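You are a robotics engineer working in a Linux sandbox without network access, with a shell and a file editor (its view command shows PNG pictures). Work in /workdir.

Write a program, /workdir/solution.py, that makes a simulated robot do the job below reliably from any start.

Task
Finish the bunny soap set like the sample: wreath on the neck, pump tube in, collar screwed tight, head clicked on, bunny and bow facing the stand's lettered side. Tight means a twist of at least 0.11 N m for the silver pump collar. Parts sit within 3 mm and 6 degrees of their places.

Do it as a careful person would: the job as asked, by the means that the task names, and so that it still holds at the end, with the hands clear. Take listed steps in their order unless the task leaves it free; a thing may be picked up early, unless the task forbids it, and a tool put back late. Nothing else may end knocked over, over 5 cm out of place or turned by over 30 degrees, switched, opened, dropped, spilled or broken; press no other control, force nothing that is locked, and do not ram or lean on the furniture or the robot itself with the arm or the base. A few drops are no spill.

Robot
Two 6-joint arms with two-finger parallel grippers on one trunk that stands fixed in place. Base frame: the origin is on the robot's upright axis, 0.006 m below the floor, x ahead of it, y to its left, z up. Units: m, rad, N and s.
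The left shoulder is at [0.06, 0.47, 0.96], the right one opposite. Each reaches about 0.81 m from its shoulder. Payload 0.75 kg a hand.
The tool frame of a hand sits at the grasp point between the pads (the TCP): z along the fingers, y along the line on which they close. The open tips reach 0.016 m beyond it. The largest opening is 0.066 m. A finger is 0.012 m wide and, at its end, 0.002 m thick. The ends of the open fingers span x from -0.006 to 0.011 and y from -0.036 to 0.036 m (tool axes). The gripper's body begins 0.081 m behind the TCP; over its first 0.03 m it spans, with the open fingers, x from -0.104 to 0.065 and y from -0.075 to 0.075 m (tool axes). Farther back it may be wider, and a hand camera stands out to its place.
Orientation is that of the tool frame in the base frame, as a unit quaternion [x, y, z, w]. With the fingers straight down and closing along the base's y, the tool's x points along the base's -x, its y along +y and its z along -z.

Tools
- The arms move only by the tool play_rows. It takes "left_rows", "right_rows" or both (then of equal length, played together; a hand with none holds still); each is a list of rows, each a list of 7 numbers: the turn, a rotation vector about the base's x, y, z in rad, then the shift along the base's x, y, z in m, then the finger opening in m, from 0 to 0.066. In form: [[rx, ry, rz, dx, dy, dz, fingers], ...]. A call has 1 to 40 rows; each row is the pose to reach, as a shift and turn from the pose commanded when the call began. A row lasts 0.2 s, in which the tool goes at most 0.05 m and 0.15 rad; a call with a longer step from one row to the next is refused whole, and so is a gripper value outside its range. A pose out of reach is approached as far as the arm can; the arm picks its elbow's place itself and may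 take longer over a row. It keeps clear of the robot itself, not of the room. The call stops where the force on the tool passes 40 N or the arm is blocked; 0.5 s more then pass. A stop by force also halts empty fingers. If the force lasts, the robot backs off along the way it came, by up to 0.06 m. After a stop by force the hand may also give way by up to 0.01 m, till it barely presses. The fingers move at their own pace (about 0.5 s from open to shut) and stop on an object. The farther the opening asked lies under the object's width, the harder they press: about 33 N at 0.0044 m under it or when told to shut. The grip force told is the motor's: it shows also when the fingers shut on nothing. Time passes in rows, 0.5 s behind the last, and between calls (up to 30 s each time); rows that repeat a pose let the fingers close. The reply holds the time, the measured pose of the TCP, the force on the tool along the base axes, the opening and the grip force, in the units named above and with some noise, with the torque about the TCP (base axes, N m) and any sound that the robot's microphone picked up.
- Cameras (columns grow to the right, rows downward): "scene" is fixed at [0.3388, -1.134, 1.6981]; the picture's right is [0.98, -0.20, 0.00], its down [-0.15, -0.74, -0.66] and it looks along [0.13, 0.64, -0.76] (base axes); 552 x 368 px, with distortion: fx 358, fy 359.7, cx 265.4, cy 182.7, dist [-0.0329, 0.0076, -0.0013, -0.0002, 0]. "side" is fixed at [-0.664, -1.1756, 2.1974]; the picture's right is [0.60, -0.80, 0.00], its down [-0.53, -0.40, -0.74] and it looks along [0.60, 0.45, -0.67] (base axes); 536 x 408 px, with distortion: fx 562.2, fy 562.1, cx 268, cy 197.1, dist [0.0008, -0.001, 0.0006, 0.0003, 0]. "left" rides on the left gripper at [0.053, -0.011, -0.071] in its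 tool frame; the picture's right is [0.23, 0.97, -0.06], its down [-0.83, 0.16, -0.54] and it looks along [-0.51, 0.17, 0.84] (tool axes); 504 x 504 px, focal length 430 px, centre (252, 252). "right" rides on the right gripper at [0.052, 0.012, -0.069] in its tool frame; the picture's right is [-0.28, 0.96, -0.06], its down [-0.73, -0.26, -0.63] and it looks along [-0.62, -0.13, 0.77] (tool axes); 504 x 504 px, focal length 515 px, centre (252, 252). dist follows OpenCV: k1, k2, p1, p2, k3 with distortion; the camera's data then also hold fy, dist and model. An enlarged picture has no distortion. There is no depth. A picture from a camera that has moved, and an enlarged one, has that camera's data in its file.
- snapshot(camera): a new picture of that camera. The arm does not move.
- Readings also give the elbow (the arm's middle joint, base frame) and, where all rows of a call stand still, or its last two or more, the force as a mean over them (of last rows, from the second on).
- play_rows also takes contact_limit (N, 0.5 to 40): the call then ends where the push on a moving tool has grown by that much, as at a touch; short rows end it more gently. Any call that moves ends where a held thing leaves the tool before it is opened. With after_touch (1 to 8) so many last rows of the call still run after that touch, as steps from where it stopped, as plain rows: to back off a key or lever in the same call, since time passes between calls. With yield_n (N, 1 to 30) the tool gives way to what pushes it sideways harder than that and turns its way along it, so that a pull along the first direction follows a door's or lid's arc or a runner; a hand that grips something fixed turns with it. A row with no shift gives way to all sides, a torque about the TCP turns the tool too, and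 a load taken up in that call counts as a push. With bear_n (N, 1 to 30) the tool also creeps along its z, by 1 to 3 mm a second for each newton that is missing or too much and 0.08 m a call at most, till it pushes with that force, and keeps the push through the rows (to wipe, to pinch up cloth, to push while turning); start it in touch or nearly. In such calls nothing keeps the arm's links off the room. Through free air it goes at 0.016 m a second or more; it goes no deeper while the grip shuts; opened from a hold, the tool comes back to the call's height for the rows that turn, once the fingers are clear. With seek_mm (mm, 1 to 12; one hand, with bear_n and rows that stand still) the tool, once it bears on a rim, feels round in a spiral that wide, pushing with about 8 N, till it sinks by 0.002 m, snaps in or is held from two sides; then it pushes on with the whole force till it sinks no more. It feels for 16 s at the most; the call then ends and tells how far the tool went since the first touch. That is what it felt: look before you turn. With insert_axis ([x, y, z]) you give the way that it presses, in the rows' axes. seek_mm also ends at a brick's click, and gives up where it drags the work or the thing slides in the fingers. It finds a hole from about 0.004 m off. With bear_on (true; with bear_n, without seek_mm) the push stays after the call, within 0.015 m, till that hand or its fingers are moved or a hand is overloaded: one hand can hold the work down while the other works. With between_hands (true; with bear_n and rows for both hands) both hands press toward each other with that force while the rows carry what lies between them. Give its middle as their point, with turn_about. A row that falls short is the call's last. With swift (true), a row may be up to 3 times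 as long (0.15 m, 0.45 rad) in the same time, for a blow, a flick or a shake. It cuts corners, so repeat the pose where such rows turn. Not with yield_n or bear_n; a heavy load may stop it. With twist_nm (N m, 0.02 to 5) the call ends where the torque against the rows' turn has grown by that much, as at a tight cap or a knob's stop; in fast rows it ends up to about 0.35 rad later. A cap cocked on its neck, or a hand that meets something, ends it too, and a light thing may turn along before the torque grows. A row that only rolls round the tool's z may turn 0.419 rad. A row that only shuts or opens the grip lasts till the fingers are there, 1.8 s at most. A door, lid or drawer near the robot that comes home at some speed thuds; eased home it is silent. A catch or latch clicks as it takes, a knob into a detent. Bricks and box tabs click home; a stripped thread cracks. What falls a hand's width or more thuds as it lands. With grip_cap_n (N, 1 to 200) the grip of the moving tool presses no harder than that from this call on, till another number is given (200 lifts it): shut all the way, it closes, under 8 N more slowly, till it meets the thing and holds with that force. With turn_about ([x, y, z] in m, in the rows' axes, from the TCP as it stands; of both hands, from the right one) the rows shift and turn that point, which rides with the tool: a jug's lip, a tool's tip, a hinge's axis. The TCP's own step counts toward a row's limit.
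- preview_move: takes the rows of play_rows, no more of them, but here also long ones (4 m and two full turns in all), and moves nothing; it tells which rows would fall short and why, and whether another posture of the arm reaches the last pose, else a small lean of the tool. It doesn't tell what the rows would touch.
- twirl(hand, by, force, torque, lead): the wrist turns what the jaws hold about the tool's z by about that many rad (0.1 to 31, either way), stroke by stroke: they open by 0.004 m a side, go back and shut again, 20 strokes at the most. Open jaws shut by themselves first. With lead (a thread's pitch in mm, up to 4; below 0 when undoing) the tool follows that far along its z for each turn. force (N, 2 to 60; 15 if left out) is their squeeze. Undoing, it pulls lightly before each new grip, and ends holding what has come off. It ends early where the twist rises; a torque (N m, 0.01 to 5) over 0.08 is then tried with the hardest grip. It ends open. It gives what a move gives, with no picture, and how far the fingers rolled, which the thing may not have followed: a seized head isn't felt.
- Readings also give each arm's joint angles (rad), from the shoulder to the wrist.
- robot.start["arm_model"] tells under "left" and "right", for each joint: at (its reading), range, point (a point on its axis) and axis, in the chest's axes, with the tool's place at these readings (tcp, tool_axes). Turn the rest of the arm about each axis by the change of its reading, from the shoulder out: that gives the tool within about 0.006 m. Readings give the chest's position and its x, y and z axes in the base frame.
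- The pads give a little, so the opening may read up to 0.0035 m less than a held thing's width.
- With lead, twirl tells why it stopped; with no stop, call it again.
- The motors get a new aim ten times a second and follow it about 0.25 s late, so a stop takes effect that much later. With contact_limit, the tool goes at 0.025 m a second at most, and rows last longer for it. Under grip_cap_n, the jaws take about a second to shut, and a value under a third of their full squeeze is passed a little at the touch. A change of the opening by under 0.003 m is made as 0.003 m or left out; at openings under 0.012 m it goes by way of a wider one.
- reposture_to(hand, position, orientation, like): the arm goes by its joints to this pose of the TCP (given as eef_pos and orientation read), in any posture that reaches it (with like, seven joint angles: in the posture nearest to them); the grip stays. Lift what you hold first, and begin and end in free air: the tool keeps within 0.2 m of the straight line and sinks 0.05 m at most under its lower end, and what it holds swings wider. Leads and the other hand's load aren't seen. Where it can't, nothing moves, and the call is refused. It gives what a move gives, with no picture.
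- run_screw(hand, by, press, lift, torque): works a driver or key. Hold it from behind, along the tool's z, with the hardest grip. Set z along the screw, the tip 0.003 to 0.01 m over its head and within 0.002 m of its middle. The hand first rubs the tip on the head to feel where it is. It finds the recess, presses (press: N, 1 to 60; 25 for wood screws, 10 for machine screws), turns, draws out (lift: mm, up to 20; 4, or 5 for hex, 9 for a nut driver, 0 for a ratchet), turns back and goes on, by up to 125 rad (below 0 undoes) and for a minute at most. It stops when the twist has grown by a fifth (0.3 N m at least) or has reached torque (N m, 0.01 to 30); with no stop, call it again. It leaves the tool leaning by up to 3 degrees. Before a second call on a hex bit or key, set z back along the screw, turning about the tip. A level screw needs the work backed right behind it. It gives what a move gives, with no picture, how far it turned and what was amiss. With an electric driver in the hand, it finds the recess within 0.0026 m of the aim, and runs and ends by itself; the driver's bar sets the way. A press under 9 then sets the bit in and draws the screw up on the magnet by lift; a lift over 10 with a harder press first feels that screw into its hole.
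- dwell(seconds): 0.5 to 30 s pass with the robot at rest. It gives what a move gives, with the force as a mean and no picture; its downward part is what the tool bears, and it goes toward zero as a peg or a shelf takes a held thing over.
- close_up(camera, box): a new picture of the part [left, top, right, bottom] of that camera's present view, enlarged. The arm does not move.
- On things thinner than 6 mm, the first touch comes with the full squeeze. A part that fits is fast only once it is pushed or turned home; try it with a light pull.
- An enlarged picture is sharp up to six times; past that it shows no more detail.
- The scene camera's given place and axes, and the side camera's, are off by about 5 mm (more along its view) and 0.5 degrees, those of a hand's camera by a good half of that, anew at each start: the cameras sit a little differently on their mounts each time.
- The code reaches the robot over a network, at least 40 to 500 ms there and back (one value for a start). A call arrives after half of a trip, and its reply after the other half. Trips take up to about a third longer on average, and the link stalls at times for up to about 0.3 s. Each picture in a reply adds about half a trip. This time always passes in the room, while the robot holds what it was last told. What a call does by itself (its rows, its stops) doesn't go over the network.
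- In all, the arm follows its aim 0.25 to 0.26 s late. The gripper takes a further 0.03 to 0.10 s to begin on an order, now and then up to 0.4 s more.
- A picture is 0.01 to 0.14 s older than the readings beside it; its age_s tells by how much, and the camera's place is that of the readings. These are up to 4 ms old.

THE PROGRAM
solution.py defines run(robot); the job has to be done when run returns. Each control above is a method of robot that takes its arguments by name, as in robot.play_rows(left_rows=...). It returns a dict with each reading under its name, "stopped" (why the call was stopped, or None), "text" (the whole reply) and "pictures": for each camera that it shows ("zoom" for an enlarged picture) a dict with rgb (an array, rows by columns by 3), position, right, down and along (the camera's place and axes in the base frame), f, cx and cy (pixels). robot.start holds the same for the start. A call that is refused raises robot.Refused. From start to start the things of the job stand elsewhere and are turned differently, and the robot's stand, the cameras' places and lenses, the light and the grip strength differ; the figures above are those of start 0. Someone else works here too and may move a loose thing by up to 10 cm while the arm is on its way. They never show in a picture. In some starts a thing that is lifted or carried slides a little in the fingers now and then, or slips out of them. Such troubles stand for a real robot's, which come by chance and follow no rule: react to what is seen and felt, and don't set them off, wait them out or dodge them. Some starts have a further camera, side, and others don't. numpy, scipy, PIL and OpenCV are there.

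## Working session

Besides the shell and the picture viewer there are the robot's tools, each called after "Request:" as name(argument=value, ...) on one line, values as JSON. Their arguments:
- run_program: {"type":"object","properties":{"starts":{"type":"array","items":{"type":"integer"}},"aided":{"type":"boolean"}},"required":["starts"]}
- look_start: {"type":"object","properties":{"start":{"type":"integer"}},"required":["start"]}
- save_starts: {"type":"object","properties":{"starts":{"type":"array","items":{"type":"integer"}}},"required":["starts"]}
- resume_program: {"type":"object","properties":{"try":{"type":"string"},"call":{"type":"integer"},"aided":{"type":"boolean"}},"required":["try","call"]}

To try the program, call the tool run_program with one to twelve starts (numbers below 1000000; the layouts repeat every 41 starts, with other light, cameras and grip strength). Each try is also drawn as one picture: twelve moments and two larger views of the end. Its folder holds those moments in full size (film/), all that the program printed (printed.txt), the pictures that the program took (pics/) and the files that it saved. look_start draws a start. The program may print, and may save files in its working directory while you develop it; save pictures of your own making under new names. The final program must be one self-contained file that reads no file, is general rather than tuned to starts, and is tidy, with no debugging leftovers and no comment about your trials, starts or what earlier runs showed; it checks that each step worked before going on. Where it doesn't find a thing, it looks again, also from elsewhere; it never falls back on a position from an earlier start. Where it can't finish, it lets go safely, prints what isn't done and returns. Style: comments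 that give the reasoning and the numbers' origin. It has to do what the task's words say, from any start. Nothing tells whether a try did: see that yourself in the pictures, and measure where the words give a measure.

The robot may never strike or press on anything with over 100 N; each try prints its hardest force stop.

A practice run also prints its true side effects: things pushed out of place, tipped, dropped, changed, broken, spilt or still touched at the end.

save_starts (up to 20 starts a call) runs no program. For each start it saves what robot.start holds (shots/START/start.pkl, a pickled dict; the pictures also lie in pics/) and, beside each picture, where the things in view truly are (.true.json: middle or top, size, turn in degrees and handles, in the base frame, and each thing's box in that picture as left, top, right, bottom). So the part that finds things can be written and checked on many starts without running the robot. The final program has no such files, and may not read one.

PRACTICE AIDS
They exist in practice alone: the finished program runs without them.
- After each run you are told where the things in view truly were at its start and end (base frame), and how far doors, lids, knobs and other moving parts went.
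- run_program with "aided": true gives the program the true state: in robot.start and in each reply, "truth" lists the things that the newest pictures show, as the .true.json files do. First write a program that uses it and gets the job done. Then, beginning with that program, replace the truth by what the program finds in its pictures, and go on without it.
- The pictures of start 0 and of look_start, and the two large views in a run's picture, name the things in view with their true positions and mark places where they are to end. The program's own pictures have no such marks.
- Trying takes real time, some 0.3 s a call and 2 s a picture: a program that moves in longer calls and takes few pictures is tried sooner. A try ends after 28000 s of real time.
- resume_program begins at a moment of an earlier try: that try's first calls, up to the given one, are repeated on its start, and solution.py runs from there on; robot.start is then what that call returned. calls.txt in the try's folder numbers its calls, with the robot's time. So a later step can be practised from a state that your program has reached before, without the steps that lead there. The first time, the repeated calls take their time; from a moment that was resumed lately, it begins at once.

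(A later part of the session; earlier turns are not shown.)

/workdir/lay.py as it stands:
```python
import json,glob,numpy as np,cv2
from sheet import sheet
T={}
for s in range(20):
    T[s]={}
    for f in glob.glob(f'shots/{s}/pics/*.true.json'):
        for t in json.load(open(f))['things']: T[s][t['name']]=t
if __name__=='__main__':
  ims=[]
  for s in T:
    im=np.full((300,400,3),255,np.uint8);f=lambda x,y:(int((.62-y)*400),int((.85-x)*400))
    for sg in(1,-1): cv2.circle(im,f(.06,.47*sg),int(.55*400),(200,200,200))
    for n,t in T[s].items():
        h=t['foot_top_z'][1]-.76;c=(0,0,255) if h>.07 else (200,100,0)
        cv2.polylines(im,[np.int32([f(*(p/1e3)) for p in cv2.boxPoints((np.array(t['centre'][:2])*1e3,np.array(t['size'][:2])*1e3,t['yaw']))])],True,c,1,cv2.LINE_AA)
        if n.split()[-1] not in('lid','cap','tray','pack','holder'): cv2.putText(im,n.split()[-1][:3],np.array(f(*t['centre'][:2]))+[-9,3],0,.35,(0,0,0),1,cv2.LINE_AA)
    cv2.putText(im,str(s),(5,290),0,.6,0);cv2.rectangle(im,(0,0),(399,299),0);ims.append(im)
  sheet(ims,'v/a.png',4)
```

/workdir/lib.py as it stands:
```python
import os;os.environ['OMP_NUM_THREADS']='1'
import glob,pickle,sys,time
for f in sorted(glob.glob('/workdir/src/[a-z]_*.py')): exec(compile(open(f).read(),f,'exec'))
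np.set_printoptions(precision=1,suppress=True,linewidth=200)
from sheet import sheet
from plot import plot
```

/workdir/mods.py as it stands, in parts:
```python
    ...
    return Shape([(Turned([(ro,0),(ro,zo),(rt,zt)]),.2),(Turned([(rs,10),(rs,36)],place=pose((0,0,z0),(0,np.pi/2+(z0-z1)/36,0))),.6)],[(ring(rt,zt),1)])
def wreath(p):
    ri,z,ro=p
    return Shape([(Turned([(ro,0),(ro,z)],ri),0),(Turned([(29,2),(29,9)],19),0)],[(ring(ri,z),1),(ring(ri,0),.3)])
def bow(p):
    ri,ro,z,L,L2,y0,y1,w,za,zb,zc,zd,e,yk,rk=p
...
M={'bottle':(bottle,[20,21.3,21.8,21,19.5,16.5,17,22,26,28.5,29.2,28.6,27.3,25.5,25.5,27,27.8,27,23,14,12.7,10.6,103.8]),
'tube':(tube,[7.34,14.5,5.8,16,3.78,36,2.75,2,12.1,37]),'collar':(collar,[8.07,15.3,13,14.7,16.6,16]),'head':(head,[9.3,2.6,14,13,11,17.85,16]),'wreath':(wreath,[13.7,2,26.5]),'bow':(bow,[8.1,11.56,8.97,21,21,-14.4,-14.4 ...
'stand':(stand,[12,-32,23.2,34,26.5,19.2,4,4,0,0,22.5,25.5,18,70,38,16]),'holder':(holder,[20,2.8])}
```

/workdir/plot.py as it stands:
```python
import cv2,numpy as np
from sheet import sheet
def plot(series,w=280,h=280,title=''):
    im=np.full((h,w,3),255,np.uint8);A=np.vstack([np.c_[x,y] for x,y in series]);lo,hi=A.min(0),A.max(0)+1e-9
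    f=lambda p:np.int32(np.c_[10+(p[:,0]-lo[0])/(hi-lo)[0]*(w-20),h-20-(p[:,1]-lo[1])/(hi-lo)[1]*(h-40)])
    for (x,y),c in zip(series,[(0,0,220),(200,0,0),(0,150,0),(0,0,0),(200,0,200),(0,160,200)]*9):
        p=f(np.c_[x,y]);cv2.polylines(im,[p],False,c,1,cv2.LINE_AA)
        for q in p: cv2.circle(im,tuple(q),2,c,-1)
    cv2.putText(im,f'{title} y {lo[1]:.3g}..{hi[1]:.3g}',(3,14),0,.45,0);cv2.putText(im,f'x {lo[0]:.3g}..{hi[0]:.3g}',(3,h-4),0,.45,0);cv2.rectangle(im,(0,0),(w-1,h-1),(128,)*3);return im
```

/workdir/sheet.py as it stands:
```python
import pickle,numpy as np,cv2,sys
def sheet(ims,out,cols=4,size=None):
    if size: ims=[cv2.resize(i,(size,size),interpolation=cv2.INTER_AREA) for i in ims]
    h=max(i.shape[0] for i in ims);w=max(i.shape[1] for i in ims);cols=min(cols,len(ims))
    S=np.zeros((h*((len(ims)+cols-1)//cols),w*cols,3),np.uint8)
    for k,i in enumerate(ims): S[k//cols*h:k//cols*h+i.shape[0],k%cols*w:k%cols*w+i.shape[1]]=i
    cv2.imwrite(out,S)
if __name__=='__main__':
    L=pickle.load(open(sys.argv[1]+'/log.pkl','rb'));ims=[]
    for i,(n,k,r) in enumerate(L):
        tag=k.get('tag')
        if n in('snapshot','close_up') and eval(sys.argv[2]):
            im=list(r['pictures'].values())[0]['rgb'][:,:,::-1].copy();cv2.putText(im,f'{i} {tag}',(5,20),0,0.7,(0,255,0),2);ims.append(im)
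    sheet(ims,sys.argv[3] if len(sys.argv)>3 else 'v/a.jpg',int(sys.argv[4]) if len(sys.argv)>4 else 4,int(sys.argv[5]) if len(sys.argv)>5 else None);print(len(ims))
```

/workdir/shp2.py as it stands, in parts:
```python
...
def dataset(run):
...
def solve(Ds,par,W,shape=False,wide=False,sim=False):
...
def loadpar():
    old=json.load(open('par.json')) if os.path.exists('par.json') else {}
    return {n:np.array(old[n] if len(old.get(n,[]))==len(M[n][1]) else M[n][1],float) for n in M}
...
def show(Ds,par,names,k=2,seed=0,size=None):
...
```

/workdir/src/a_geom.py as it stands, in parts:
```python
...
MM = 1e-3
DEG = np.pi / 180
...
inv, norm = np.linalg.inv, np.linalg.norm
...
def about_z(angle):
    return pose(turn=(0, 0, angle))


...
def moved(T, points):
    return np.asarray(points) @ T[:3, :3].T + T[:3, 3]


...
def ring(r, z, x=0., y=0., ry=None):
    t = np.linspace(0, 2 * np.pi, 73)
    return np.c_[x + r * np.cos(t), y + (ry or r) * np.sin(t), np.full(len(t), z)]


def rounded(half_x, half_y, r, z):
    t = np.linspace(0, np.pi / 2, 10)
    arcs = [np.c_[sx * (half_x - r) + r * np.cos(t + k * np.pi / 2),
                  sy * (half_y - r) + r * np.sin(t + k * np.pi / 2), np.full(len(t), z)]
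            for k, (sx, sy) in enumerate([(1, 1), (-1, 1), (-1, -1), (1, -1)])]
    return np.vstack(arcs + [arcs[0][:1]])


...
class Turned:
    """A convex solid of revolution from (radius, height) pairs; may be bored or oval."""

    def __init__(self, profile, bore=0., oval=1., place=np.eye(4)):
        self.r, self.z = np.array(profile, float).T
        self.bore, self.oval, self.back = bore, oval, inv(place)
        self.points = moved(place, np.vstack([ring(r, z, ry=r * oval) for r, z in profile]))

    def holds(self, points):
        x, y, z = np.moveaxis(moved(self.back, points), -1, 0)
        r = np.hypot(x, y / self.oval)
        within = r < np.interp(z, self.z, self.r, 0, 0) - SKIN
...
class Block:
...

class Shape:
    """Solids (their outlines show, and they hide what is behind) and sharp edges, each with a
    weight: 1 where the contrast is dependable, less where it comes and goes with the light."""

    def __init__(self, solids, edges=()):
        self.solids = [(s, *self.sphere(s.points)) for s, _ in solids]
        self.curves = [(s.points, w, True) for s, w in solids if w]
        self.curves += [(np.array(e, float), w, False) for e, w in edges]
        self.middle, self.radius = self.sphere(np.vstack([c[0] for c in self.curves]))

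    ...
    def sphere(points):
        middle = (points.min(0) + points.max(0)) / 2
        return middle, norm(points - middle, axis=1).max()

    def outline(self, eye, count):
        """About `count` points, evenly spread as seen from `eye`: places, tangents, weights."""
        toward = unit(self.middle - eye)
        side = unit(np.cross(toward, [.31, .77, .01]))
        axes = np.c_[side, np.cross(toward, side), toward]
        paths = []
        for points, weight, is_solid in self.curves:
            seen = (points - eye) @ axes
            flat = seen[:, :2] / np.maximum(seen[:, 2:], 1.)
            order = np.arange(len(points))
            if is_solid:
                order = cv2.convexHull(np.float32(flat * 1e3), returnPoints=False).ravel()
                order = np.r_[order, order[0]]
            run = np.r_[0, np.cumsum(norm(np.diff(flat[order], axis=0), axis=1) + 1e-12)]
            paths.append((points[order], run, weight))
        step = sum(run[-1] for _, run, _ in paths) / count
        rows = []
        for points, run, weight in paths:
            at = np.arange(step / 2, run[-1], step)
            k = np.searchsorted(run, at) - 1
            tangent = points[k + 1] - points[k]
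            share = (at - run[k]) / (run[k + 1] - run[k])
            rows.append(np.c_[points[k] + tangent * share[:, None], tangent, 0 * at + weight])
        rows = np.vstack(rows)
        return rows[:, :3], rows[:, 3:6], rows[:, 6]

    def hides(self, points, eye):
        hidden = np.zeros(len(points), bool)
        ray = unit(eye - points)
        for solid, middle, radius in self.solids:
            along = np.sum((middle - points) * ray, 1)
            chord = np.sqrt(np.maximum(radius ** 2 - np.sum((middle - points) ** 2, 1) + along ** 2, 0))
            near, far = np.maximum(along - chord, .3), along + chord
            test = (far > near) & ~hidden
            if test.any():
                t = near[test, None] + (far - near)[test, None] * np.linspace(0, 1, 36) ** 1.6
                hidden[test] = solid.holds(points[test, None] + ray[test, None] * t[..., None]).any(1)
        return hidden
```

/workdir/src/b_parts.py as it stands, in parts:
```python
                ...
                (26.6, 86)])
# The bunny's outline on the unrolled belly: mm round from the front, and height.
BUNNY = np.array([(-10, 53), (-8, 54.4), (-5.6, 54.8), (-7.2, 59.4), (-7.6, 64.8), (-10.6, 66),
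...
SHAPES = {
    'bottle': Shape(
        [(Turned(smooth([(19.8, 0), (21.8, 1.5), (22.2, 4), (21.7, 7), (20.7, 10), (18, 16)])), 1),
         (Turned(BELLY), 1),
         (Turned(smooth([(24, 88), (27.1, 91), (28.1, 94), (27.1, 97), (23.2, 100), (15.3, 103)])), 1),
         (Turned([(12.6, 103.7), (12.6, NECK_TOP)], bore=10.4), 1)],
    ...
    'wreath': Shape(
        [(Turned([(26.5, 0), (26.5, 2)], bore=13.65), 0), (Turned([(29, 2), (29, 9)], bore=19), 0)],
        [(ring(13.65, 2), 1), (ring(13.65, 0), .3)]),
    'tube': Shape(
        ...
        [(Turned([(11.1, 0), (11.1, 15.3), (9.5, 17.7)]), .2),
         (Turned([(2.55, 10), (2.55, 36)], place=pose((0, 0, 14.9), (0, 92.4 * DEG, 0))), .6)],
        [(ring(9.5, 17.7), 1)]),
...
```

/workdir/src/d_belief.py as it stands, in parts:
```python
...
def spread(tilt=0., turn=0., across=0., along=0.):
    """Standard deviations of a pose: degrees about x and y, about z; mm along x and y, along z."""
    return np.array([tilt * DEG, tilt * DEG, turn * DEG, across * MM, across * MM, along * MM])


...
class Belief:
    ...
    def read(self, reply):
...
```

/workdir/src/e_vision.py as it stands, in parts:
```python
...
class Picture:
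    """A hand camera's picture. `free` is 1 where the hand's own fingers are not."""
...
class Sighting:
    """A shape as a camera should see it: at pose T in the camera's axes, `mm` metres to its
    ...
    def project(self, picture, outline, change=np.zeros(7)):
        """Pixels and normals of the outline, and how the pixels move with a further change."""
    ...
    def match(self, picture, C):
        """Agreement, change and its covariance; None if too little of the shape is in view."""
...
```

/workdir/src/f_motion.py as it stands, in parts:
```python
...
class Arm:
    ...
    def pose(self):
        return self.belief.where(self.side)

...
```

```bash
cd /workdir && cat x7.py x8.py x9.py shp2.py t1.py; ls runs; python3 -c "
from lay import T
for n,t in T[0].items(): print(t)
"
```

```text
@harness
def run(robot):
    j=restore(robot,'/workdir/runs/018_start13/cp_tight.pkl',J);B=j.belief;arm=j.arms['left'];H=j.arms['right']
    def rep(k,pic=True):
        T=arm.posture.torque[2]
        if pic: j.eyes.take('right',[200,250,450,500])
        t={t['name'].split()[-1]:t for t in DEV['truth']};say('R',k,round(arm.q[5]/DEG,1),T,H.posture.torque[2],[t[n]['yaw'] for n in('bottle','collar')] if pic else '')
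    rep(0);j.roll(arm,-.04,1);rep(0)
    for k in range(12): j.roll(arm,-.012,1);rep(k,k%2)
    for k in range(20): j.roll(arm,.02,1);rep(k,k%2)
    j.roll(arm,-.05,1);rep(0)
    for k in range(12): j.roll(arm,-.02,1);rep(k,k%2)
@harness
def run(robot):
    j=restore(robot,'/workdir/runs/018_start13/cp_tight.pkl',J);B=j.belief;arm=j.arms['left'];H=j.arms['right']
    j.roll(arm,-.035,1);arm.fingers(.045);H.fingers(.066);H.glide(H.pose@pose((0,0,-.07)));arm.glide(raised(arm.pose,.07));arm.fingers(.066)
    B.put('tube','bottle',lambda:B.up(126),spread(.3,0,.4,.2));B.put('collar','bottle',lambda:B.up(114.8),spread(.3,0,.2,.4));B.loosen('bottle',spread(0,2,2,0))
    q1=np.array([1.2,-.1,1.9,0,1.3,0]);q2=np.array([1.2,0,2.1,0,-.6,0]);H.travel(forward('right',q2));T=forward('right',q1)
    H.call('reposture_to',hand='right',position=T[:3,3].tolist(),orientation=Rotation.from_matrix(T[:3,:3]).as_quat().tolist(),like=np.insert(q1,2,0).tolist());H.bias*=0;H.way*=0;H.park()
    p=j.eyes.take('left')
    for n in('bottle','collar','tube'): j.eyes.measure(p,n)
    j.rel('collar');tell('bottle','collar')
    yaw=[t['yaw'] for t in DEV['truth'] if 'bunny' in t['name']][0]*DEG
    j.pick(arm,'bow',j.choose(arm,'bow',[-np.pi/2]))
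    goal=j.over(arm,'bow',130.8,.045,yaw);pt=B.between('left','bow')[:3,3]
    j.lower(arm,goal(),[.037],pt,.001);j.lower(arm,goal(),[.022,.015],pt,.3*MM);j.eyes.look('left','bow');j.eyes.look('left','tube');j.rel('bow');j.rel('tube');checkpoint(j,'bow0')
    for h in (11,8,5,3,1,0,-1,-2):
        arm.glide(raised(goal(),h*MM));say('down',h,j.err(arm,goal(),pt),arm.posture.force)
        if arm.posture.force[2]>7: break
    j.release(arm,'bow');checkpoint(j,'bow1');arm.park()
    H.travel(j.view(H,B.where('head')[:3,3],1.,0,.2))
    j.pick(H,'head',j.choose(H,'head',[0,np.pi]))
    goal=lambda:pose((.29,.04,B.table))@about_z(yaw)@B.between('head','right')
    H.travel(raised(goal(),.02));j.lower(H,goal(),[.008,.002,0],within=.003);B.hand_over('head',None,spread(0,3,1,0));H.fingers(.04);H.park();checkpoint(j,'head0')
@harness
def run(robot):
    j=restore(robot,'/workdir/runs/022_start13/cp_head3.pkl',J);B=j.belief;arm=j.arms['left'];H=j.arms['right']
    def rep(k):
        j.eyes.take('left');say(k,arm.posture.force,arm.posture.torque[2],[(t['name'].split()[-1],t['yaw'],t['tilt'],t['foot_top_z'][0]) for t in DEV['truth'] if t['name'].split()[-1] in('head','bow','tube') or 'bunny' in t['name']])
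    arm.send([arm.q]*2,np.zeros(6));rep('unloaded');arm.fingers(.034);rep('open');arm.glide(raised(arm.pose,.03));rep('up')
    B.put('head','bottle',lambda:B.up(151.7)@about_z(DEG),spread(2,2,.3,.5));B.loosen('bottle',spread(0,1,1.5,0));B.loosen('bow',spread(0,15,.5,0));p=j.eyes.take('left')
    for n in('head','collar','bow','tube'): j.eyes.measure(p,n);j.rel(n)
    G=j.grasp('head',0,0);j.lower(arm,B.where('head')@G,[.02,.008,.002,0],within=.001);arm.fingers(0,grip_cap_n=200);rep('grip')
    B.hand_over('bottle','left',spread(1,1,1,.5));arm.glide(raised(arm.pose,.02));rep('lift');r=arm.call('dwell',seconds=1)
    j.roll(arm,1.,8);rep('rolled');j.roll(arm,190*DEG-1,8);rep('rolled');say(arm.q/DEG)
    p=j.eyes.take('left')
    for n in('head','collar','bow','bottle'): j.eyes.measure(p,n)
    T=B.where('bottle');goal=pose((*T[:2,3],B.table))@about_z(yaw_of(T))@B.between('bottle','left');j.lower(arm,goal,[.005,.001,-.001],within=.003);rep('down');B.put_on_table('bottle',pose((*B.where('bottle')[:2,3],B.table))@about_z(yaw_of(T)),spread(0,2,2,0))
    arm.fingers(.034);arm.glide(raised(arm.pose,.04));rep('free');checkpoint(j,'turned')
    target=lambda:B.where('stand')@B.up(12,BOTTLE_RECESS)
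    G=j.choose(arm,'head',np.r_[-50:51:10,130:231:10]*DEG,(.4,.5),target()@B.between('bottle','head'));arm.travel(raised(B.where('head')@G,.04));p=j.eyes.take('left')
    for n in('head','collar','bow','bottle'): j.eyes.measure(p,n)
    j.lower(arm,B.where('head')@G,[.02,.008,.002,0],within=.001);arm.fingers(0,grip_cap_n=200);rep('grip');B.hand_over('bottle','left',spread(2,2,1,.5));arm.glide(raised(arm.pose,.03));rep('lift')
    goal=lambda:target()@B.between('bottle','left');arm.travel(raised(goal(),.02));rep('over');p=j.eyes.take('left')
    for n in('head','collar','bow','bottle','stand'): j.eyes.measure(p,n)
    checkpoint(j,'over')
    H.travel(j.view(H,target()[:3,3]+UP*.03,1.,.1,.25));p=j.eyes.take('right')
    for n in('stand','bottle','head','collar','bow'): j.eyes.measure(p,n)
    pt=B.between('left','bottle')[:3,3];j.lower(arm,goal(),[.01,.007],pt)
    for h in (4,2,0,-1,-2,-3,-4,-5,-6,-7):
        arm.glide(raised(goal(),h*MM));say('down',h,j.err(arm,goal(),pt),arm.posture.force)
        if arm.posture.force[2]>6: break
    rep('in');j.eyes.take('right');tell('bottle','stand');arm.fingers(.034);arm.glide(raised(arm.pose,.03));rep('free');j.eyes.take('right');tell('bottle','stand','sample');checkpoint(j,'stand')
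import pickle,sys,time,os,json
sys.path.insert(0,'src')
import ba
from a_geom import *
from sheet import sheet
import scipy.sparse as sp
from scipy.spatial import cKDTree
np.set_printoptions(precision=2,suppress=True,linewidth=220)
exec(open('mods.py').read())
SC={15:.9743,2:1.0468,14:1.0797,13:.9854,10:.9701};TZ={15:.7525,2:.7583,14:.7521,13:.7572,10:.7551}
def proj(v,T,P,t):
    c=moved(T,P);t=t@T[:3,:3].T;p=v['p'];u=c[:,:2]/c[:,2:];d=unit(t[:,:2]-u*t[:,2:]);n=np.c_[-d[:,1],d[:,0]]
    return u*p['f']+[p['cx']-.5,p['cy']-.5],n,c,np.c_[n,-np.sum(n*u,1)]*p['f']/c[:,2:]
def search(v,u,n,W):
    if 'I' not in v: v['I']=cv2.GaussianBlur(v['p']['rgb'].astype(np.float32),(0,0),.8)
    k=np.arange(-W*2.5-2,W*2.5+2.01,.5);t=n[:,::-1]*[1,-1]
    I=sum(cv2.remap(v['I'],np.float32((u+a*t)[:,None]+n[:,None]*k[:,None]),None,cv2.INTER_CUBIC,borderMode=cv2.BORDER_REPLICATE) for a in(-1.5,0,1.5))/3
    g=norm(I[:,2:]-I[:,:-2],axis=2);a,b,c=g[:,:-2],g[:,1:-1],g[:,2:];pk=(b>a)&(b>=c)&(b>2.5);d=k[2:-2]+.25*(c-a)/np.maximum(2*b-a-c,1e-6)*pk
    sc=pk*np.minimum(b,20)*np.exp(-d**2/2/W**2);j=sc.argmax(1);return d[np.arange(len(u)),j],sc.max(1)>0
def dataset(run):
    if os.path.exists(run+'/ds.pkl'): st=pickle.load(open(run+'/ds.pkl','rb'))
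    else: st=None
    L,V,kin=ba.load(run,True);V=[v for v in V if v['tag'] not in('fing','hand')];Wd=[v for v in V if not v['zoom']];k=-1
    for v in V: k+=not v['zoom'];v['k']=k
    lay=int(run.split('start')[1]);s=SC[lay]
    if st is None:
        ba.feats(Wd);obs=ba.match(Wd);T0=np.array([v['T'] for v in Wd]);free=lambda th:np.array([T@ba.tw(t) for T,t in zip(T0,th.reshape(-1,6))])
        th,X,e,sd=ba.bundle(obs,free,np.tile([.06]*3+[.008]*3,len(Wd)),it=25);Ts=free(th);O={}
        tr={t['name'].split()[-1]:t for t in L[0][2]['truth'][:11] if t['name']!='soap dispenser bottle'}
        for nm in M:
            t=tr[nm];O[nm]=pose(np.r_[t['centre'][:2],TZ[lay]],[0,0,t['yaw']*DEG])@pose(np.array({'head':[-14.75,0,0],'bow':[0,3.4,0],'tube':[0,0,120]}.get(nm,[0,0,0]))*s*MM)
        st=dict(Ts=Ts,O=O,O0={k:v.copy() for k,v in O.items()},obs=obs[e<1.5],X=X,fresh=True)
    for h in('left','right'):
        a=np.array([cv2.GaussianBlur(v['p']['rgb'],(0,0),1.5) for v in Wd if v['h']==h]).astype(float)
        m=(np.percentile(a.max(3)-a.min(3),85,axis=0)<22)&(np.percentile(a.max(3),85,axis=0)<110);m=cv2.dilate(m.astype(np.uint8),np.ones((11,11)))
        for v in V:
            if v['h']==h: v['mask']=m;v['f0']=Wd[v['k']]['p']['f']
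    return dict(run=run,V=V,Wd=Wd,s=s,st=st,kin=kin)
def samples(D,v,nm,S,count=300):
    st=D['st'];s=D['s']*MM;T=inv(st['Ts'][v['k']])@st['O'][nm];eye=inv(T)[:3,3]/s
    c=moved(T,S[nm].middle*s)
    if c[2]<.05 or abs(c[:2]/c[2]).max()>.7: return
    P,t,w=S[nm].outline(eye,count);u,n,c,g=proj(v,T,P*s,t);ok=(u>4).all(1)&(u<499).all(1)
    uw=np.clip(c[:,:2]/c[:,2:]*v['f0']+252,0,503).astype(int);ok&=v['mask'][uw[:,1],uw[:,0]]==0
    for o in {nm,'bottle','holder','tube'}&set(S):
        A=inv(st['O'][o])@st['O'][nm];A[:3,3]/=s;ok&=~S[o].hides(moved(A,P),moved(A,eye))
    if ok.sum()<count*.2: return
    return T,P[ok],t[ok],w[ok],u[ok],n[ok],c[ok],g[ok]
def verts(S): return np.vstack([c[0] for c in S.curves])
def solve(Ds,par,W,shape=False,wide=False,sim=False):
    S={n:M[n][0](par[n]) for n in M};off={};N=0;dV={}
    for n in M:
        off[n]=N;N+=len(par[n]);v0=verts(S[n]);dV[n]=(cKDTree(v0),np.stack([(verts(M[n][0](par[n]+e*1e-3))-v0)/1e-3 for e in np.eye(len(par[n]))],-1))
    ns=N
    for D in Ds: D['o']=N;N+=6*len(M)+6*len(D['Wd'])
    Hh=np.zeros((N,N));G=np.zeros(N);stat={}
    for n in M:
        i=np.arange(len(par[n]))+off[n];Hh[i,i]+=3 if shape and (shape is True or n in shape) else 1e12
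    for D in Ds:
        st=D['st'];s=D['s']*MM;oc=D['o']+6*len(M);D['q']={}
        for j,n in enumerate(M):
            i=D['o']+6*j+np.arange(6);sg=np.array([1e-5,1e-5,.005,.0003,.0003,.00002])/3;Hh[i,i]+=1/sg**2;G[i]+=apart(st['O'][n],st['O0'][n])/sg**2
            for v in D['V']:
                if (v['zoom'] and (wide or v['tag']!=n)) or (not v['zoom'] and not wide and n not in('stand','bottle','holder')): continue
                r=samples(D,v,n,S,120 if wide else 300)
                if r is None: continue
                T,P,t,w,u,nn,c,g=r;Wv=W*(1 if not v['zoom'] else min(2,v['p']['f']/v['f0']));d,ok=search(v,u,nn,Wv);q=np.average(ok&(abs(d)<1),weights=w);stat.setdefault(n,[]).append(q);D['q'][v['i'],n]=q
                if W<1.6 and q<.35: continue
                Tc=st['Ts'][v['k']];gw=g@Tc[:3,:3].T;Pw=moved(Tc,c)
                Jo=np.c_[np.cross(Pw-st['O'][n][:3,3],gw),gw];Jc=-np.c_[np.cross(Pw-Tc[:3,3],gw),gw]
                tree,dv=dV[n];sh=np.linspace(0,1,21);dd,ii=tree.query(P[:,None]-t[:,None]*sh[:,None]);d2,i2=tree.query(P[:,None]+t[:,None]*(1-sh[:,None]));b=(dd+d2).argmin(1);ar=np.arange(len(P))
                dP=dv[ii[ar,b]]*(1-sh[b])[:,None,None]+dv[i2[ar,b]]*sh[b][:,None,None]
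                J=np.c_[np.einsum('ni,nij->nj',g@T[:3,:3],dP)*s,Jo,Jc];idx=np.r_[off[n]+np.arange(len(par[n])),i,oc+6*v['k']+np.arange(6)]
                ww=w*ok/(1+(d/(Wv/2))**2)**1.5;Hh[np.ix_(idx,idx)]+=J.T@(J*ww[:,None]);G[idx]+=J.T@(ww*d)
        obs,X,Ts=st['obs'],st['X'],st['Ts'];k=obs[:,0].astype(int);v=obs[:,1].astype(int);n=len(k);R=Ts[v,:3,:3];dx=X[k]-Ts[v,:3,3];c=np.einsum('nji,nj->ni',R,dx);z=np.maximum(c[:,2],.03);u=c[:,:2]/z[:,None];r=obs[:,2:4]-u
        s0=(.5+.1*obs[:,4])/460;w=1/np.sqrt(1+(norm(r,axis=1)/s0)**2)/s0*(10 if sim else 1);Pm=np.zeros((n,2,3));Pm[:,0,0]=Pm[:,1,1]=1;Pm[:,:,2]=-u;Jx=(Pm*(w/z)[:,None,None])@R.transpose(0,2,1);Jc=-np.concatenate([np.cross(dx[:,None],Jx),Jx],2);rows=np.arange(2*n).reshape(n,2,1)
        mk=lambda J,ix,m,tot:sp.csr_matrix((J.ravel(),(np.broadcast_to(rows,J.shape).ravel(),np.broadcast_to(ix[:,None,None]*m+np.arange(m),J.shape).ravel())),(2*n,m*tot))
        A=mk(Jc,v,6,len(Ts));B=mk(Jx,k,3,len(X));C=np.zeros((len(X),3,3));np.add.at(C,k,Jx.transpose(0,2,1)@Jx);Ci=sp.bsr_matrix((inv(C+np.eye(3)*.1),np.arange(len(X)),np.arange(len(X)+1)));rr=(r*w[:,None]).ravel();Wm=A.T@B;sl=slice(oc,oc+6*len(Ts))
        Hh[sl,sl]+=(A.T@A-Wm@Ci@Wm.T).toarray()+np.diag(np.tile([1e3]*3+[1e4]*3,len(Ts)));G[sl]+=A.T@rr-Wm@(Ci@(B.T@rr));D['bk']=(A,B,Ci,rr,sl)
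    x=np.linalg.solve(Hh,G);sd=np.sqrt(np.diag(inv(Hh)))
    for n in M: par[n]=par[n]+x[off[n]:off[n]+len(par[n])]
    for D in Ds:
        st=D['st'];A,B,Ci,rr,sl=D['bk'];st['X']=st['X']+(Ci@(B.T@(rr-A@x[sl]))).reshape(-1,3);st['Ts']=np.array([stepped(T,e) for T,e in zip(st['Ts'],x[sl].reshape(-1,6))]);st['sd']=sd[sl].reshape(-1,6)
        for j,n in enumerate(M): st['O'][n]=stepped(st['O'][n],x[D['o']+6*j:][:6])
    print(W,{n:round(float(np.median(q)),2) for n,q in stat.items()},flush=True)
def loadpar():
    old=json.load(open('par.json')) if os.path.exists('par.json') else {}
    return {n:np.array(old[n] if len(old.get(n,[]))==len(M[n][1]) else M[n][1],float) for n in M}
def save(Ds,par):
    json.dump({n:p.tolist() for n,p in par.items()},open('par.json','w'))
    for D in Ds: pickle.dump(D['st'],open(D['run']+'/ds.pkl','wb'))
def show(Ds,par,names,k=2,seed=0,size=None):
    S={n:M[n][0](par[n]) for n in M};ims=[];rng=np.random.default_rng(seed)
    for n in names:
        c=[(D,v) for D in Ds for v in D['V'] if v['zoom'] and v['tag']==n];cnt=0
        for i in rng.permutation(len(c)):
            D,v=c[i];r=samples(D,v,n,S,250)
            if r is None: continue
            u=r[4];m=(u.min(0)+u.max(0))/2;z=min(3,460/(np.ptp(u,axis=0).max()+10));A=np.c_[np.eye(2)*z,252-m*z];im=cv2.warpAffine(v['p']['rgb'][:,:,::-1],A,(504,504),flags=cv2.INTER_CUBIC)
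            for q in (u-m)*z+252: cv2.circle(im,tuple((q*16).astype(int)),18,(0,0,255),-1,cv2.LINE_AA,4)
            ims.append(im);cnt+=1
            if cnt==k: break
    sheet(ims,'v/a.jpg',4,size)
def field(rgb):
    I=cv2.GaussianBlur(rgb.astype(np.float32),(0,0),.8);gx,gy=cv2.Sobel(I,-1,1,0)/8,cv2.Sobel(I,-1,0,1)/8
    a,b=(gx*gx-gy*gy).sum(2),2*(gx*gy).sum(2);m=np.sqrt(np.hypot(a,b));th=np.arctan2(b,a)/2;y,x=np.indices(m.shape,np.float32)
    pk=(m>=cv2.remap(m,x+np.cos(th),y+np.sin(th),1))&(m>=cv2.remap(m,x-np.cos(th),y-np.sin(th),1));s=pk*m*m/(m*m+36)
    return cv2.GaussianBlur(np.dstack([s*np.cos(2*th),s*np.sin(2*th)]),(0,0),1.2)*3
def gs(F,u,n,w,R):
    F=np.pad(F,((R,R),(R,R),(0,0)));S=0
    for (x,y),(a,b),k in zip(np.round(u).astype(int),n,w): S=S+F[y:y+2*R+1,x:x+2*R+1]@np.float32([a*a-b*b,2*a*b])*k
    j=np.unravel_index(S.argmax(),S.shape);return S.max()/w.sum(),np.array(j[::-1])-R
def align(D,par):
    from scipy.optimize import least_squares
    S={n:M[n][0](par[n]) for n in M};A=[];st=D['st']
    for v in D['Wd']:
        F=field(v['p']['rgb'])
        for n in('stand','soap','bottle','collar','bow','wreath'):
            r=samples(D,v,n,S,150)
            if r is None: continue
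            T,P,t,w,u,nn,c,g=r;sc,d=gs(F,u,nn,w,50)
            if sc>.3: A.append((v['k'],moved(st['Ts'][v['k']],c.mean(0)),c.mean(0)[:2]/c.mean(0)[2]+d/v['p']['f']))
    c0=np.array([.4,0,.8]);sp_=lambda x,p:(p-c0)@rot(x[:3]).T*(1+x[6])+c0+x[3:6];sim=lambda x,T:pose(sp_(x,T[:3,3]),rot(x[:3])@T[:3,:3])
    def res(x):
        c=np.array([moved(inv(sim(x,st['Ts'][k])),P) for k,P,_ in A]);return ((c[:,:2]/c[:,2:]-np.array([a[2] for a in A]))*460).ravel()
    x=np.zeros(7)
    for f in(20,5,2): x=least_squares(res,x,loss='cauchy',f_scale=f,x_scale='jac').x
    print('align',len(A),x*1e3,np.percentile(abs(res(x)),[50,75,90]));st['Ts']=np.array([sim(x,T) for T in st['Ts']]);st['X']=sp_(x,st['X'])
import glob,pickle,sys,time
exec(''.join(open(f).read() for f in sorted(glob.glob('src/[a-e]_*.py'))))
np.set_printoptions(precision=1,suppress=True,linewidth=200)
from sheet import sheet
L=pickle.load(open(sys.argv[1]+'/log.pkl','rb'))
class R:
    start=L[0][2]
    def snapshot(s,**k): return cur
    close_up=snapshot
B=Belief(R.start);E=Eyes(R(),B)
tr={t['name'].split()[-1]:t for t in R.start['truth'][:11] if t['name']!='soap dispenser bottle'};O={}
for nm in SHAPES:
    t=tr[nm];O[nm]=pose(np.r_[t['centre'][:2],B.table],[0,0,t['yaw']*DEG])@pose(np.array({'head':[-14.75,0,0],'bow':[0,3.4,0],'tube':[0,0,120]}.get(nm,[0,0,0]))*MM);B.put_on_table(nm,O[nm],spread(0,2,3,0))
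om=Sighting.match;res=[]
def m(s,p,C):
    t=time.time();r=om(s,p,C)
    res.append('-' if r is None else f'{r[0]:.2f}/{r[1]@inv(C)@r[1]:.0f}/{time.time()-t:.1f}s');return r
Sighting.match=m
ims=[]
for fing in(1,0):
  k0=0
  for n,k,cur in L[1:]:
    if 'left_eef_pos' in cur: B.read(cur);continue
    if (k['tag']=='fing')!=fing: continue
    p=E.take(k['camera'],k.get('box'))
    if fing:
        if p.posture.opening in(.05,.02,.01,0,.03): continue
        E.measure_fingers(p);print(res[-1],B[k['camera']+' mount']*1e3);p=E.take(k['camera']);im=p.rgb[:,:,::-1].copy();im[...,2][p.free==0]=150;ims.append(im)
    elif n=='close_up':
        ok=E.measure(p,k['tag']);k0+=1
        if k0%60<25 or not ok: print(k['camera'][0],k['tag'][:4],res[-1],'' if ok else 'NO',end=' | ')
print();print(B['size']*1e3,B.table*1e3,B['left joints']*1e3,B['right joints']*1e3)
for nm in O: print(nm,apart(O[nm],B.where(nm))[2:5]*1e3)
sheet(ims[:2]+ims[3:5],'v/a.jpg',4,350)
002_start1
003_start0
004_start14
005_start10
005_start13
005_start14
006_start15
006_start2
007_start15
007_start2
008_start15
009_start13
010_start13
011_start13
012_start13
013_start13
014_start13
015_start13
016_start13
017_start13
018_start13
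019_start13
020_start13
021_start13
022_start13
023_start13
{'name': 'marble soap stand', 'centre': [0.512, 0.01, 0.773], 'size': [0.131, 0.071, 0.015], 'yaw': -104.0, 'tilt': 0, 'foot_top_z': [0.765, 0.78], 'box': [0, 180, 41, 204]}
{'name': 'small bunny bottle', 'centre': [0.54, 0.134, 0.824], 'size': [0.055, 0.055, 0.118], 'yaw': 108.0, 'tilt': 0, 'foot_top_z': [0.765, 0.883], 'box': [60, 238, 144, 361]}
{'name': 'paper rose wreath', 'centre': [0.468, 0.151, 0.771], 'size': [0.055, 0.055, 0.01], 'yaw': -148.0, 'tilt': 0, 'foot_top_z': [0.765, 0.776], 'box': [112, 159, 178, 223]}
{'name': 'white pump tube', 'centre': [0.507, 0.276, 0.842], 'size': [0.023, 0.022, 0.141], 'yaw': 143.0, 'tilt': 0, 'foot_top_z': [0.771, 0.912], 'box': [280, 322, 312, 375]}
{'name': 'purple satin bow', 'centre': [0.383, -0.092, 0.771], 'size': [0.037, 0.027, 0.012], 'yaw': -163.0, 'tilt': 0, 'foot_top_z': [0.765, 0.778]}
{'name': 'oval guest soap', 'centre': [0.418, -0.035, 0.775], 'size': [0.047, 0.033, 0.019], 'yaw': 36.0, 'tilt': 0, 'foot_top_z': [0.765, 0.784]}
{'name': 'silver pump collar', 'centre': [0.402, 0.157, 0.773], 'size': [0.031, 0.031, 0.015], 'yaw': -159.0, 'tilt': 0, 'foot_top_z': [0.765, 0.78], 'box': [138, 90, 183, 137]}
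{'name': 'silver pump head', 'centre': [0.346, -0.249, 0.774], 'size': [0.048, 0.02, 0.017], 'yaw': 128.0, 'tilt': 0, 'foot_top_z': [0.765, 0.782]}
{'name': 'tall pump holder', 'centre': [0.507, 0.276, 0.821], 'size': [0.064, 0.064, 0.112], 'yaw': -107.0, 'tilt': 0, 'foot_top_z': [0.765, 0.878], 'box': [234, 209, 333, 357]}
{'name': 'sample soap set', 'centre': [0.464, -0.21, 0.859], 'size': [0.14, 0.079, 0.188], 'yaw': -97.0, 'tilt': 0, 'foot_top_z': [0.765, 0.953]}
{'name': 'sealed sequin box', 'centre': [0.632, 0.303, 0.781], 'size': [0.066, 0.084, 0.024], 'yaw': -96.0, 'tilt': 0, 'foot_top_z': [0.769, 0.793], 'box': [237, 328, 322, 400]}
{'name': 'black plastic tray', 'centre': [0.632, 0.303, 0.771], 'size': [0.085, 0.1, 0.012], 'yaw': -96.0, 'tilt': 0, 'foot_top_z': [0.765, 0.777], 'box': [228, 311, 330, 395]}
{'name': 'scalloped paper plate', 'centre': [0.704, 0.127, 0.811], 'size': [0.155, 0.164, 0.009], 'yaw': -70.0, 'tilt': 35, 'foot_top_z': [0.759, 0.863], 'box': [18, 329, 174, 500]}
{'name': 'paint bottle cap', 'centre': [0.733, 0.408, 0.999], 'size': [0.027, 0.027, 0.02], 'yaw': -12.0, 'tilt': 0, 'foot_top_z': [0.989, 1.009]}
{'name': 'paint bottle', 'centre': [0.733, 0.408, 0.954], 'size': [0.034, 0.034, 0.092], 'yaw': -12.0, 'tilt': 0, 'foot_top_z': [0.908, 1.0]}
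{'name': 'glitter jar lid', 'centre': [0.602, 0.531, 0.874], 'size': [0.066, 0.066, 0.013], 'yaw': -45.0, 'tilt': 0, 'foot_top_z': [0.867, 0.88], 'box': [497, 433, 504, 461]}
```

View /workdir/start0/pics/000_scene.png

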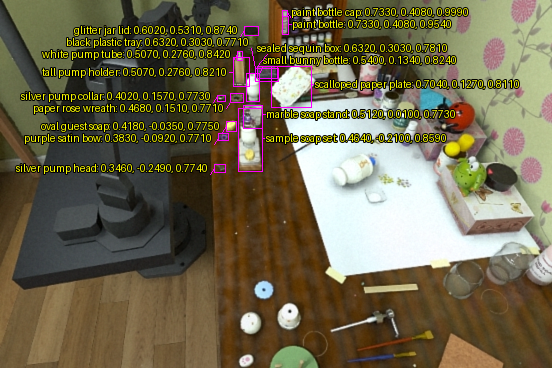

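View /workdir/start0/pics/000_right.png

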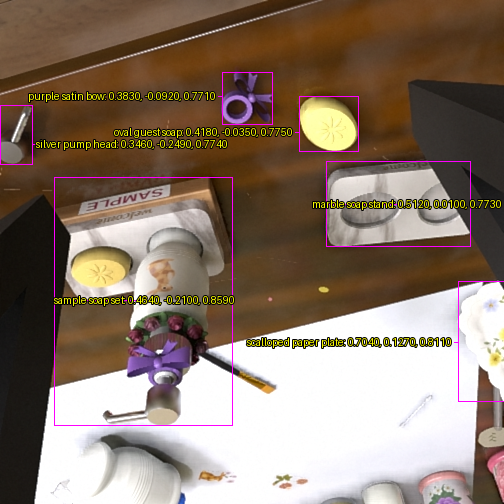

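```bash
cd /workdir && cat > f7.py <<'E'
from shp2 import *
par=loadpar();Ds=[dataset(r) for r in('runs/006_start15','runs/006_start2','runs/004_start14')]
# rectified mean top view of the wreath at several heights
ims=[]
for D in Ds:
  for z in (2,7):
    acc=0;n=0;g=np.linspace(-35,35,350);P=np.dstack([*np.meshgrid(g,-g),np.full((350,350),z)])*D['s']*MM
    for v in D['V']:
        if v['zoom'] and v['tag']=='wreath':
            T=inv(D['st']['Ts'][v['k']])@D['st']['O']['wreath'];c=moved(T,P);p=v['p'];u=c[...,:2]/c[...,2:]*p['f']+[p['cx']-.5,p['cy']-.5]
            acc=acc+cv2.remap(p['rgb'][:,:,::-1],np.float32(u),None,1).astype(float);n+=1
    im=np.uint8(np.clip(acc/n*1.3,0,255))
    for r in (13.65,20,25,30): cv2.circle(im,(175,175),int(r*5),(255,255,0),1)
    ims.append(im)
sheet(ims[::2]+ims[1::2],'v/a.jpg',3)
E
OMP_NUM_THREADS=1 python3 f7.py
```

```text
(no output)
```

View /workdir/v/a.jpg

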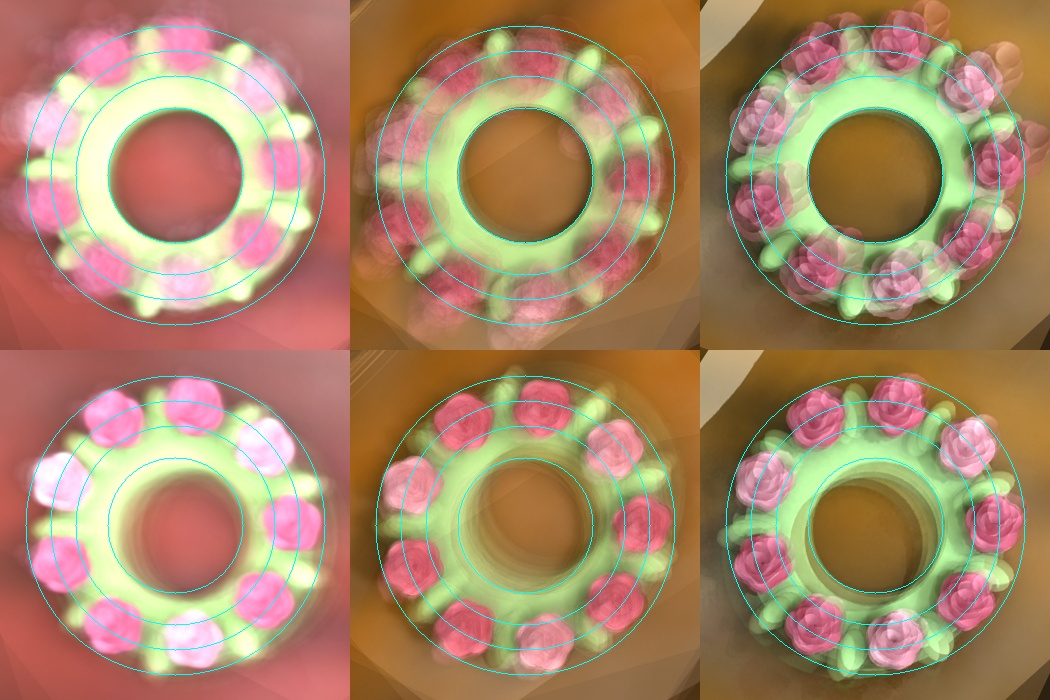

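```bash
cd /workdir && python3 - <<'E'
s=open('mods.py').read()
a=s.index('def wreath');b=s.index('def bow')
s=s[:a]+'''def wreath(p):
    ri,z,R,r,zc,h=p;t=np.linspace(-1.3,1.3,7)
    return Shape([(Turned([(26.5,0),(26.5,z)],ri),0)]+[(Turned(np.c_[r*np.cos(t),zc+h*np.sin(t)],place=about_z(k*40*DEG)@pose((R,0,0))),.5) for k in range(9)],[(ring(ri,z),1),(ring(ri,0),.3)])
'''+s[b:]
s=s.replace("[13.7,2,26.5]","[13.65,2,23.7,5.6,6.5,4.5]")
open('mods.py','w').write(s)
E
cat > f6.py <<'E'
from shp2 import *
par=loadpar();Ds=[dataset(r) for r in('runs/006_start15','runs/006_start2','runs/004_start14')]
for W in (4,3,2,2,2): solve(Ds,par,W,shape=['wreath'])
print(par['wreath'])
show(Ds,par,['wreath'],4,size=300)
for D in Ds: print([(v['i'],v['tag']) for v in D['V'] if v['tag'] not in M and v['zoom']][:20])
E
OMP_NUM_THREADS=1 python3 f6.py | tail -5
```

```text
2 {'bottle': 0.82, 'tube': 0.95, 'collar': 0.92, 'head': 0.8, 'wreath': 0.71, 'bow': 0.83, 'soap': 0.97, 'stand': 0.8, 'holder': 0.9}
[13.66  2.08 23.74  5.53  7.56  4.38]
[]
[]
[(43, 'set'), (46, 'set'), (49, 'set'), (52, 'set')]
```

View /workdir/v/a.jpg

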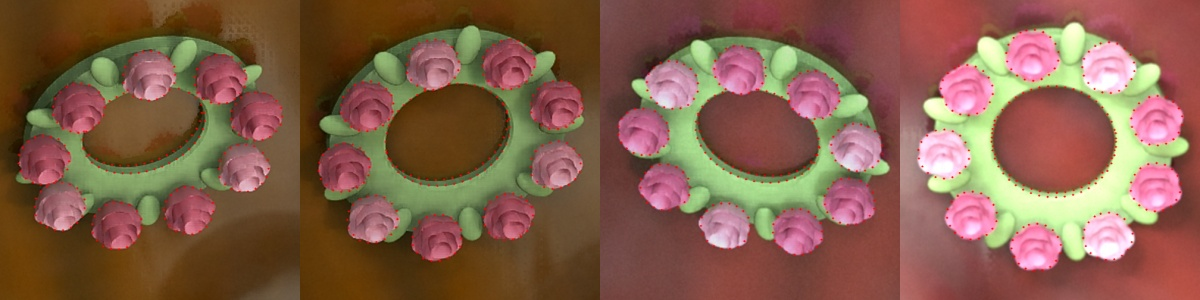

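```bash
cd /workdir && python3 - <<'E'
s=open('src/a_geom.py').read()
s=s.replace('''    def __init__(self, profile, bore=0., oval=1., place=np.eye(4)):
        self.r, self.z = np.array(profile, float).T
        self.bore, self.oval, self.back = bore, oval, inv(place)
        self.points = moved(place, np.vstack([ring(r, z, ry=r * oval) for r, z in profile]))

    def holds(self, points):
        x, y, z = np.moveaxis(moved(self.back, points), -1, 0)
''','''    def __init__(self, profile, bore=0., oval=1.):
        self.r, self.z = np.array(profile, float).T
        self.bore, self.oval = bore, oval
        self.points = np.vstack([ring(r, z, ry=r * oval) for r, z in profile])

    def holds(self, points):
        x, y, z = np.moveaxis(points, -1, 0)
''')
s=s.replace('''class Shape:
''','''class Placed:
    """A solid at another pose."""

    def __init__(self, solid, place):
        self.solid, self.back, self.points = solid, inv(place), moved(place, solid.points)

    def holds(self, points):
        return self.solid.holds(moved(self.back, points))


class Shape:
''')
s=s.replace('''    def __init__(self, solids, edges=()):
        self.solids = [(s, *self.sphere(s.points)) for s, _ in solids]
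''','''    def __init__(self, solids, edges=()):
        self.solids, self.edges = solids, edges
        self.spheres = [(s, *self.sphere(s.points)) for s, _ in solids]
''')
s=s.replace("for solid, middle, radius in self.solids:","for solid, middle, radius in self.spheres:")
s=s.replace('''    def outline(self, eye, count):''','''    @classmethod
    def joined(cls, *parts):
        """One shape out of (shape, pose) pairs."""
        return cls([(Placed(s, T), w) for shape, T in parts for s, w in shape.solids],
                   [(moved(T, e), w) for shape, T in parts for e, w in shape.edges])

    def outline(self, eye, count):''')
open('src/a_geom.py','w').write(s)
s=open('src/b_parts.py').read()
s=s.replace('''        [(Turned([(26.5, 0), (26.5, 2)], bore=13.65), 0), (Turned([(29, 2), (29, 9)], bore=19), 0)],
''','''        [(Turned([(26.5, 0), (26.5, 2)], bore=13.65), 0)]
        + [(Placed(ROSE, about_z(k * 40 * DEG) @ pose((23.74, 0, 0))), .5) for k in range(9)],
''')
s=s.replace("(Turned([(2.55, 10), (2.55, 36)], place=pose((0, 0, 14.9), (0, 92.4 * DEG, 0))), .6)","(Placed(Turned([(2.55, 10), (2.55, 36)]), pose((0, 0, 14.9), (0, 92.4 * DEG, 0))), .6)")
s=s.replace("# The bunny's outline","ROSE = Turned([(1.5, 3.3), (3.6, 4.2), (5, 5.7), (5.5, 7.6), (5, 9.4), (3.6, 10.9), (1.5, 11.8)])\n# The bunny's outline")
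open('src/b_parts.py','w').write(s)
E
cat > f8.py <<'E'
from shp2 import dataset
from lib import *
from lay import T as TR
Ds=[dataset(r) for r in('runs/006_start15','runs/006_start2','runs/004_start14')]
SHAPES['plinth']=Shape([(Block(75,42.5,0,20,1),1)],[(rounded(75,42.5,1,20),1)])
ims=[];res={}
for D in Ds:
    t=TR[int(D['run'].split('start')[1])]['sample soap set'];mm=D['s']*MM
    O=pose((*t['centre'][:2],D['st']['O']['stand'][2,3]),(0,0,t['yaw']*DEG))
    at={'plinth':(0,0,0),'stand':(0,0,20),'soap':(34,0,32),'bottle':(-32,0,32),'wreath':(-32,0,32+104.3),'collar':(-32,0,32+114.8),'bow':(-32,0,32+130.9),'head':(-32,0,32+151.7)}
    X={n:[np.zeros((6,6))+np.diag(1/spread(1,3 if n!='wreath' else 20,3,5)**2),np.zeros(6),0] for n in at}
    for v in D['V']:
        if v['zoom'] and v['tag']!='set': continue
        Tc=D['st']['Ts'][v['k']];p=v['p'];pic=Picture(p['rgb'],p['f'],(p['cx'],p['cy']),None,np.float32(v['mask']==0) if not v['zoom'] else np.ones((504,504),np.float32));im=p['rgb'][:,:,::-1].copy()
        Ts={n:inv(Tc)@O@pose(np.array(a)*mm) for n,a in at.items()}
        for n in at:
            s=Sighting(SHAPES[n],Ts[n],mm,[(SHAPES[o],Ts[o]) for o in at if o!=n]);R=block_diag(Ts[n][:3,:3],Ts[n][:3,:3],1);C=R@np.diag(np.r_[spread(1,2 if n!='wreath' else 10,1.5,2),1e-4]**2)@R.T
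            if Ts[n][2,3]<.08: continue
            r=s.match(pic,C)
            if r and r[0]>.5:
                A=(R.T@(inv(r[2])-inv(C))@R)[:6,:6];b=(R.T@inv(r[2])@r[1])[:6];X[n][0]+=A;X[n][1]+=b;X[n][2]+=1
                for q in s.project(pic,s.outline(150,r[1]),r[1])[0]: cv2.circle(im,tuple((q*16).astype(int)),18,(0,0,255),-1,cv2.LINE_AA,4)
        if v['zoom']: ims.append(im)
    for n,(A,b,k) in X.items():
        x=np.linalg.solve(A,b);print(n,k,x[:3]/DEG,x[3:]/mm+at[n])
sheet(ims,'v/a.jpg',4,380)
E
OMP_NUM_THREADS=1 python3 f8.py
```

```text
plinth 37 [-0.6  0.   0.4] [ 0.5 -0.1  0.5]
stand 37 [ 0.2 -0.3  0.2] [ 0.2  0.  22.1]
soap 23 [ 0.3 -0.8 -0.3] [33.4  0.  30.8]
bottle 28 [-0.1  0.2  1.4] [-33.1  -0.4  31.8]
wreath 4 [0.1 0.1 0.3] [-32.9  -0.3 136. ]
collar 10 [-0.2 -0.7 -0.9] [-32.9  -0.1 146.3]
bow 18 [-0.8 -0.1  0.3] [-33.   -0.3 162.4]
head 16 [ 0.3  0.5 -0.3] [-33.1  -0.  182.9]
plinth 47 [-0.4 -0.  -0.2] [ 0.3 -0.2  1.1]
stand 47 [ 0.1 -0.  -0.2] [ 0.1  0.  22.2]
soap 33 [ 0.3 -0.2  0. ] [33.3 -0.2 30.7]
bottle 44 [ 0.2  0.2 -0.7] [-33.1   0.2  31.7]
wreath 20 [ 0.   0.  -0.2] [-33.    0.1 135.7]
collar 18 [0.  0.2 1.5] [-33.2   0.1 146.7]
bow 33 [-0.1 -0.1 -0.3] [-33.    0.  162.6]
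head 26 [-0.3  0.7 -0.2] [-33.3  -0.1 183.3]
plinth 13 [-0.4 -0.1  0.4] [ 0.2 -0.1  0.9]
stand 15 [-0.1 -0.1  0.2] [-0.1 -0.3 22.1]
soap 10 [ 0.3 -0.2  0.1] [33.1 -0.3 30.9]
bottle 12 [ 0.1  0.1 -2.2] [-33.1  -0.6  32.2]
wreath 5 [-0.3  0.2  0.5] [-33.2  -0.5 135.5]
collar 3 [-0.3 -0.4 -0.1] [-33.   -0.9 146.9]
bow 15 [-0.4 -0.   0.3] [-33.   -0.7 162.6]
head 11 [-0.7  0.1  1.6] [-33.2  -0.7 183.1]
```

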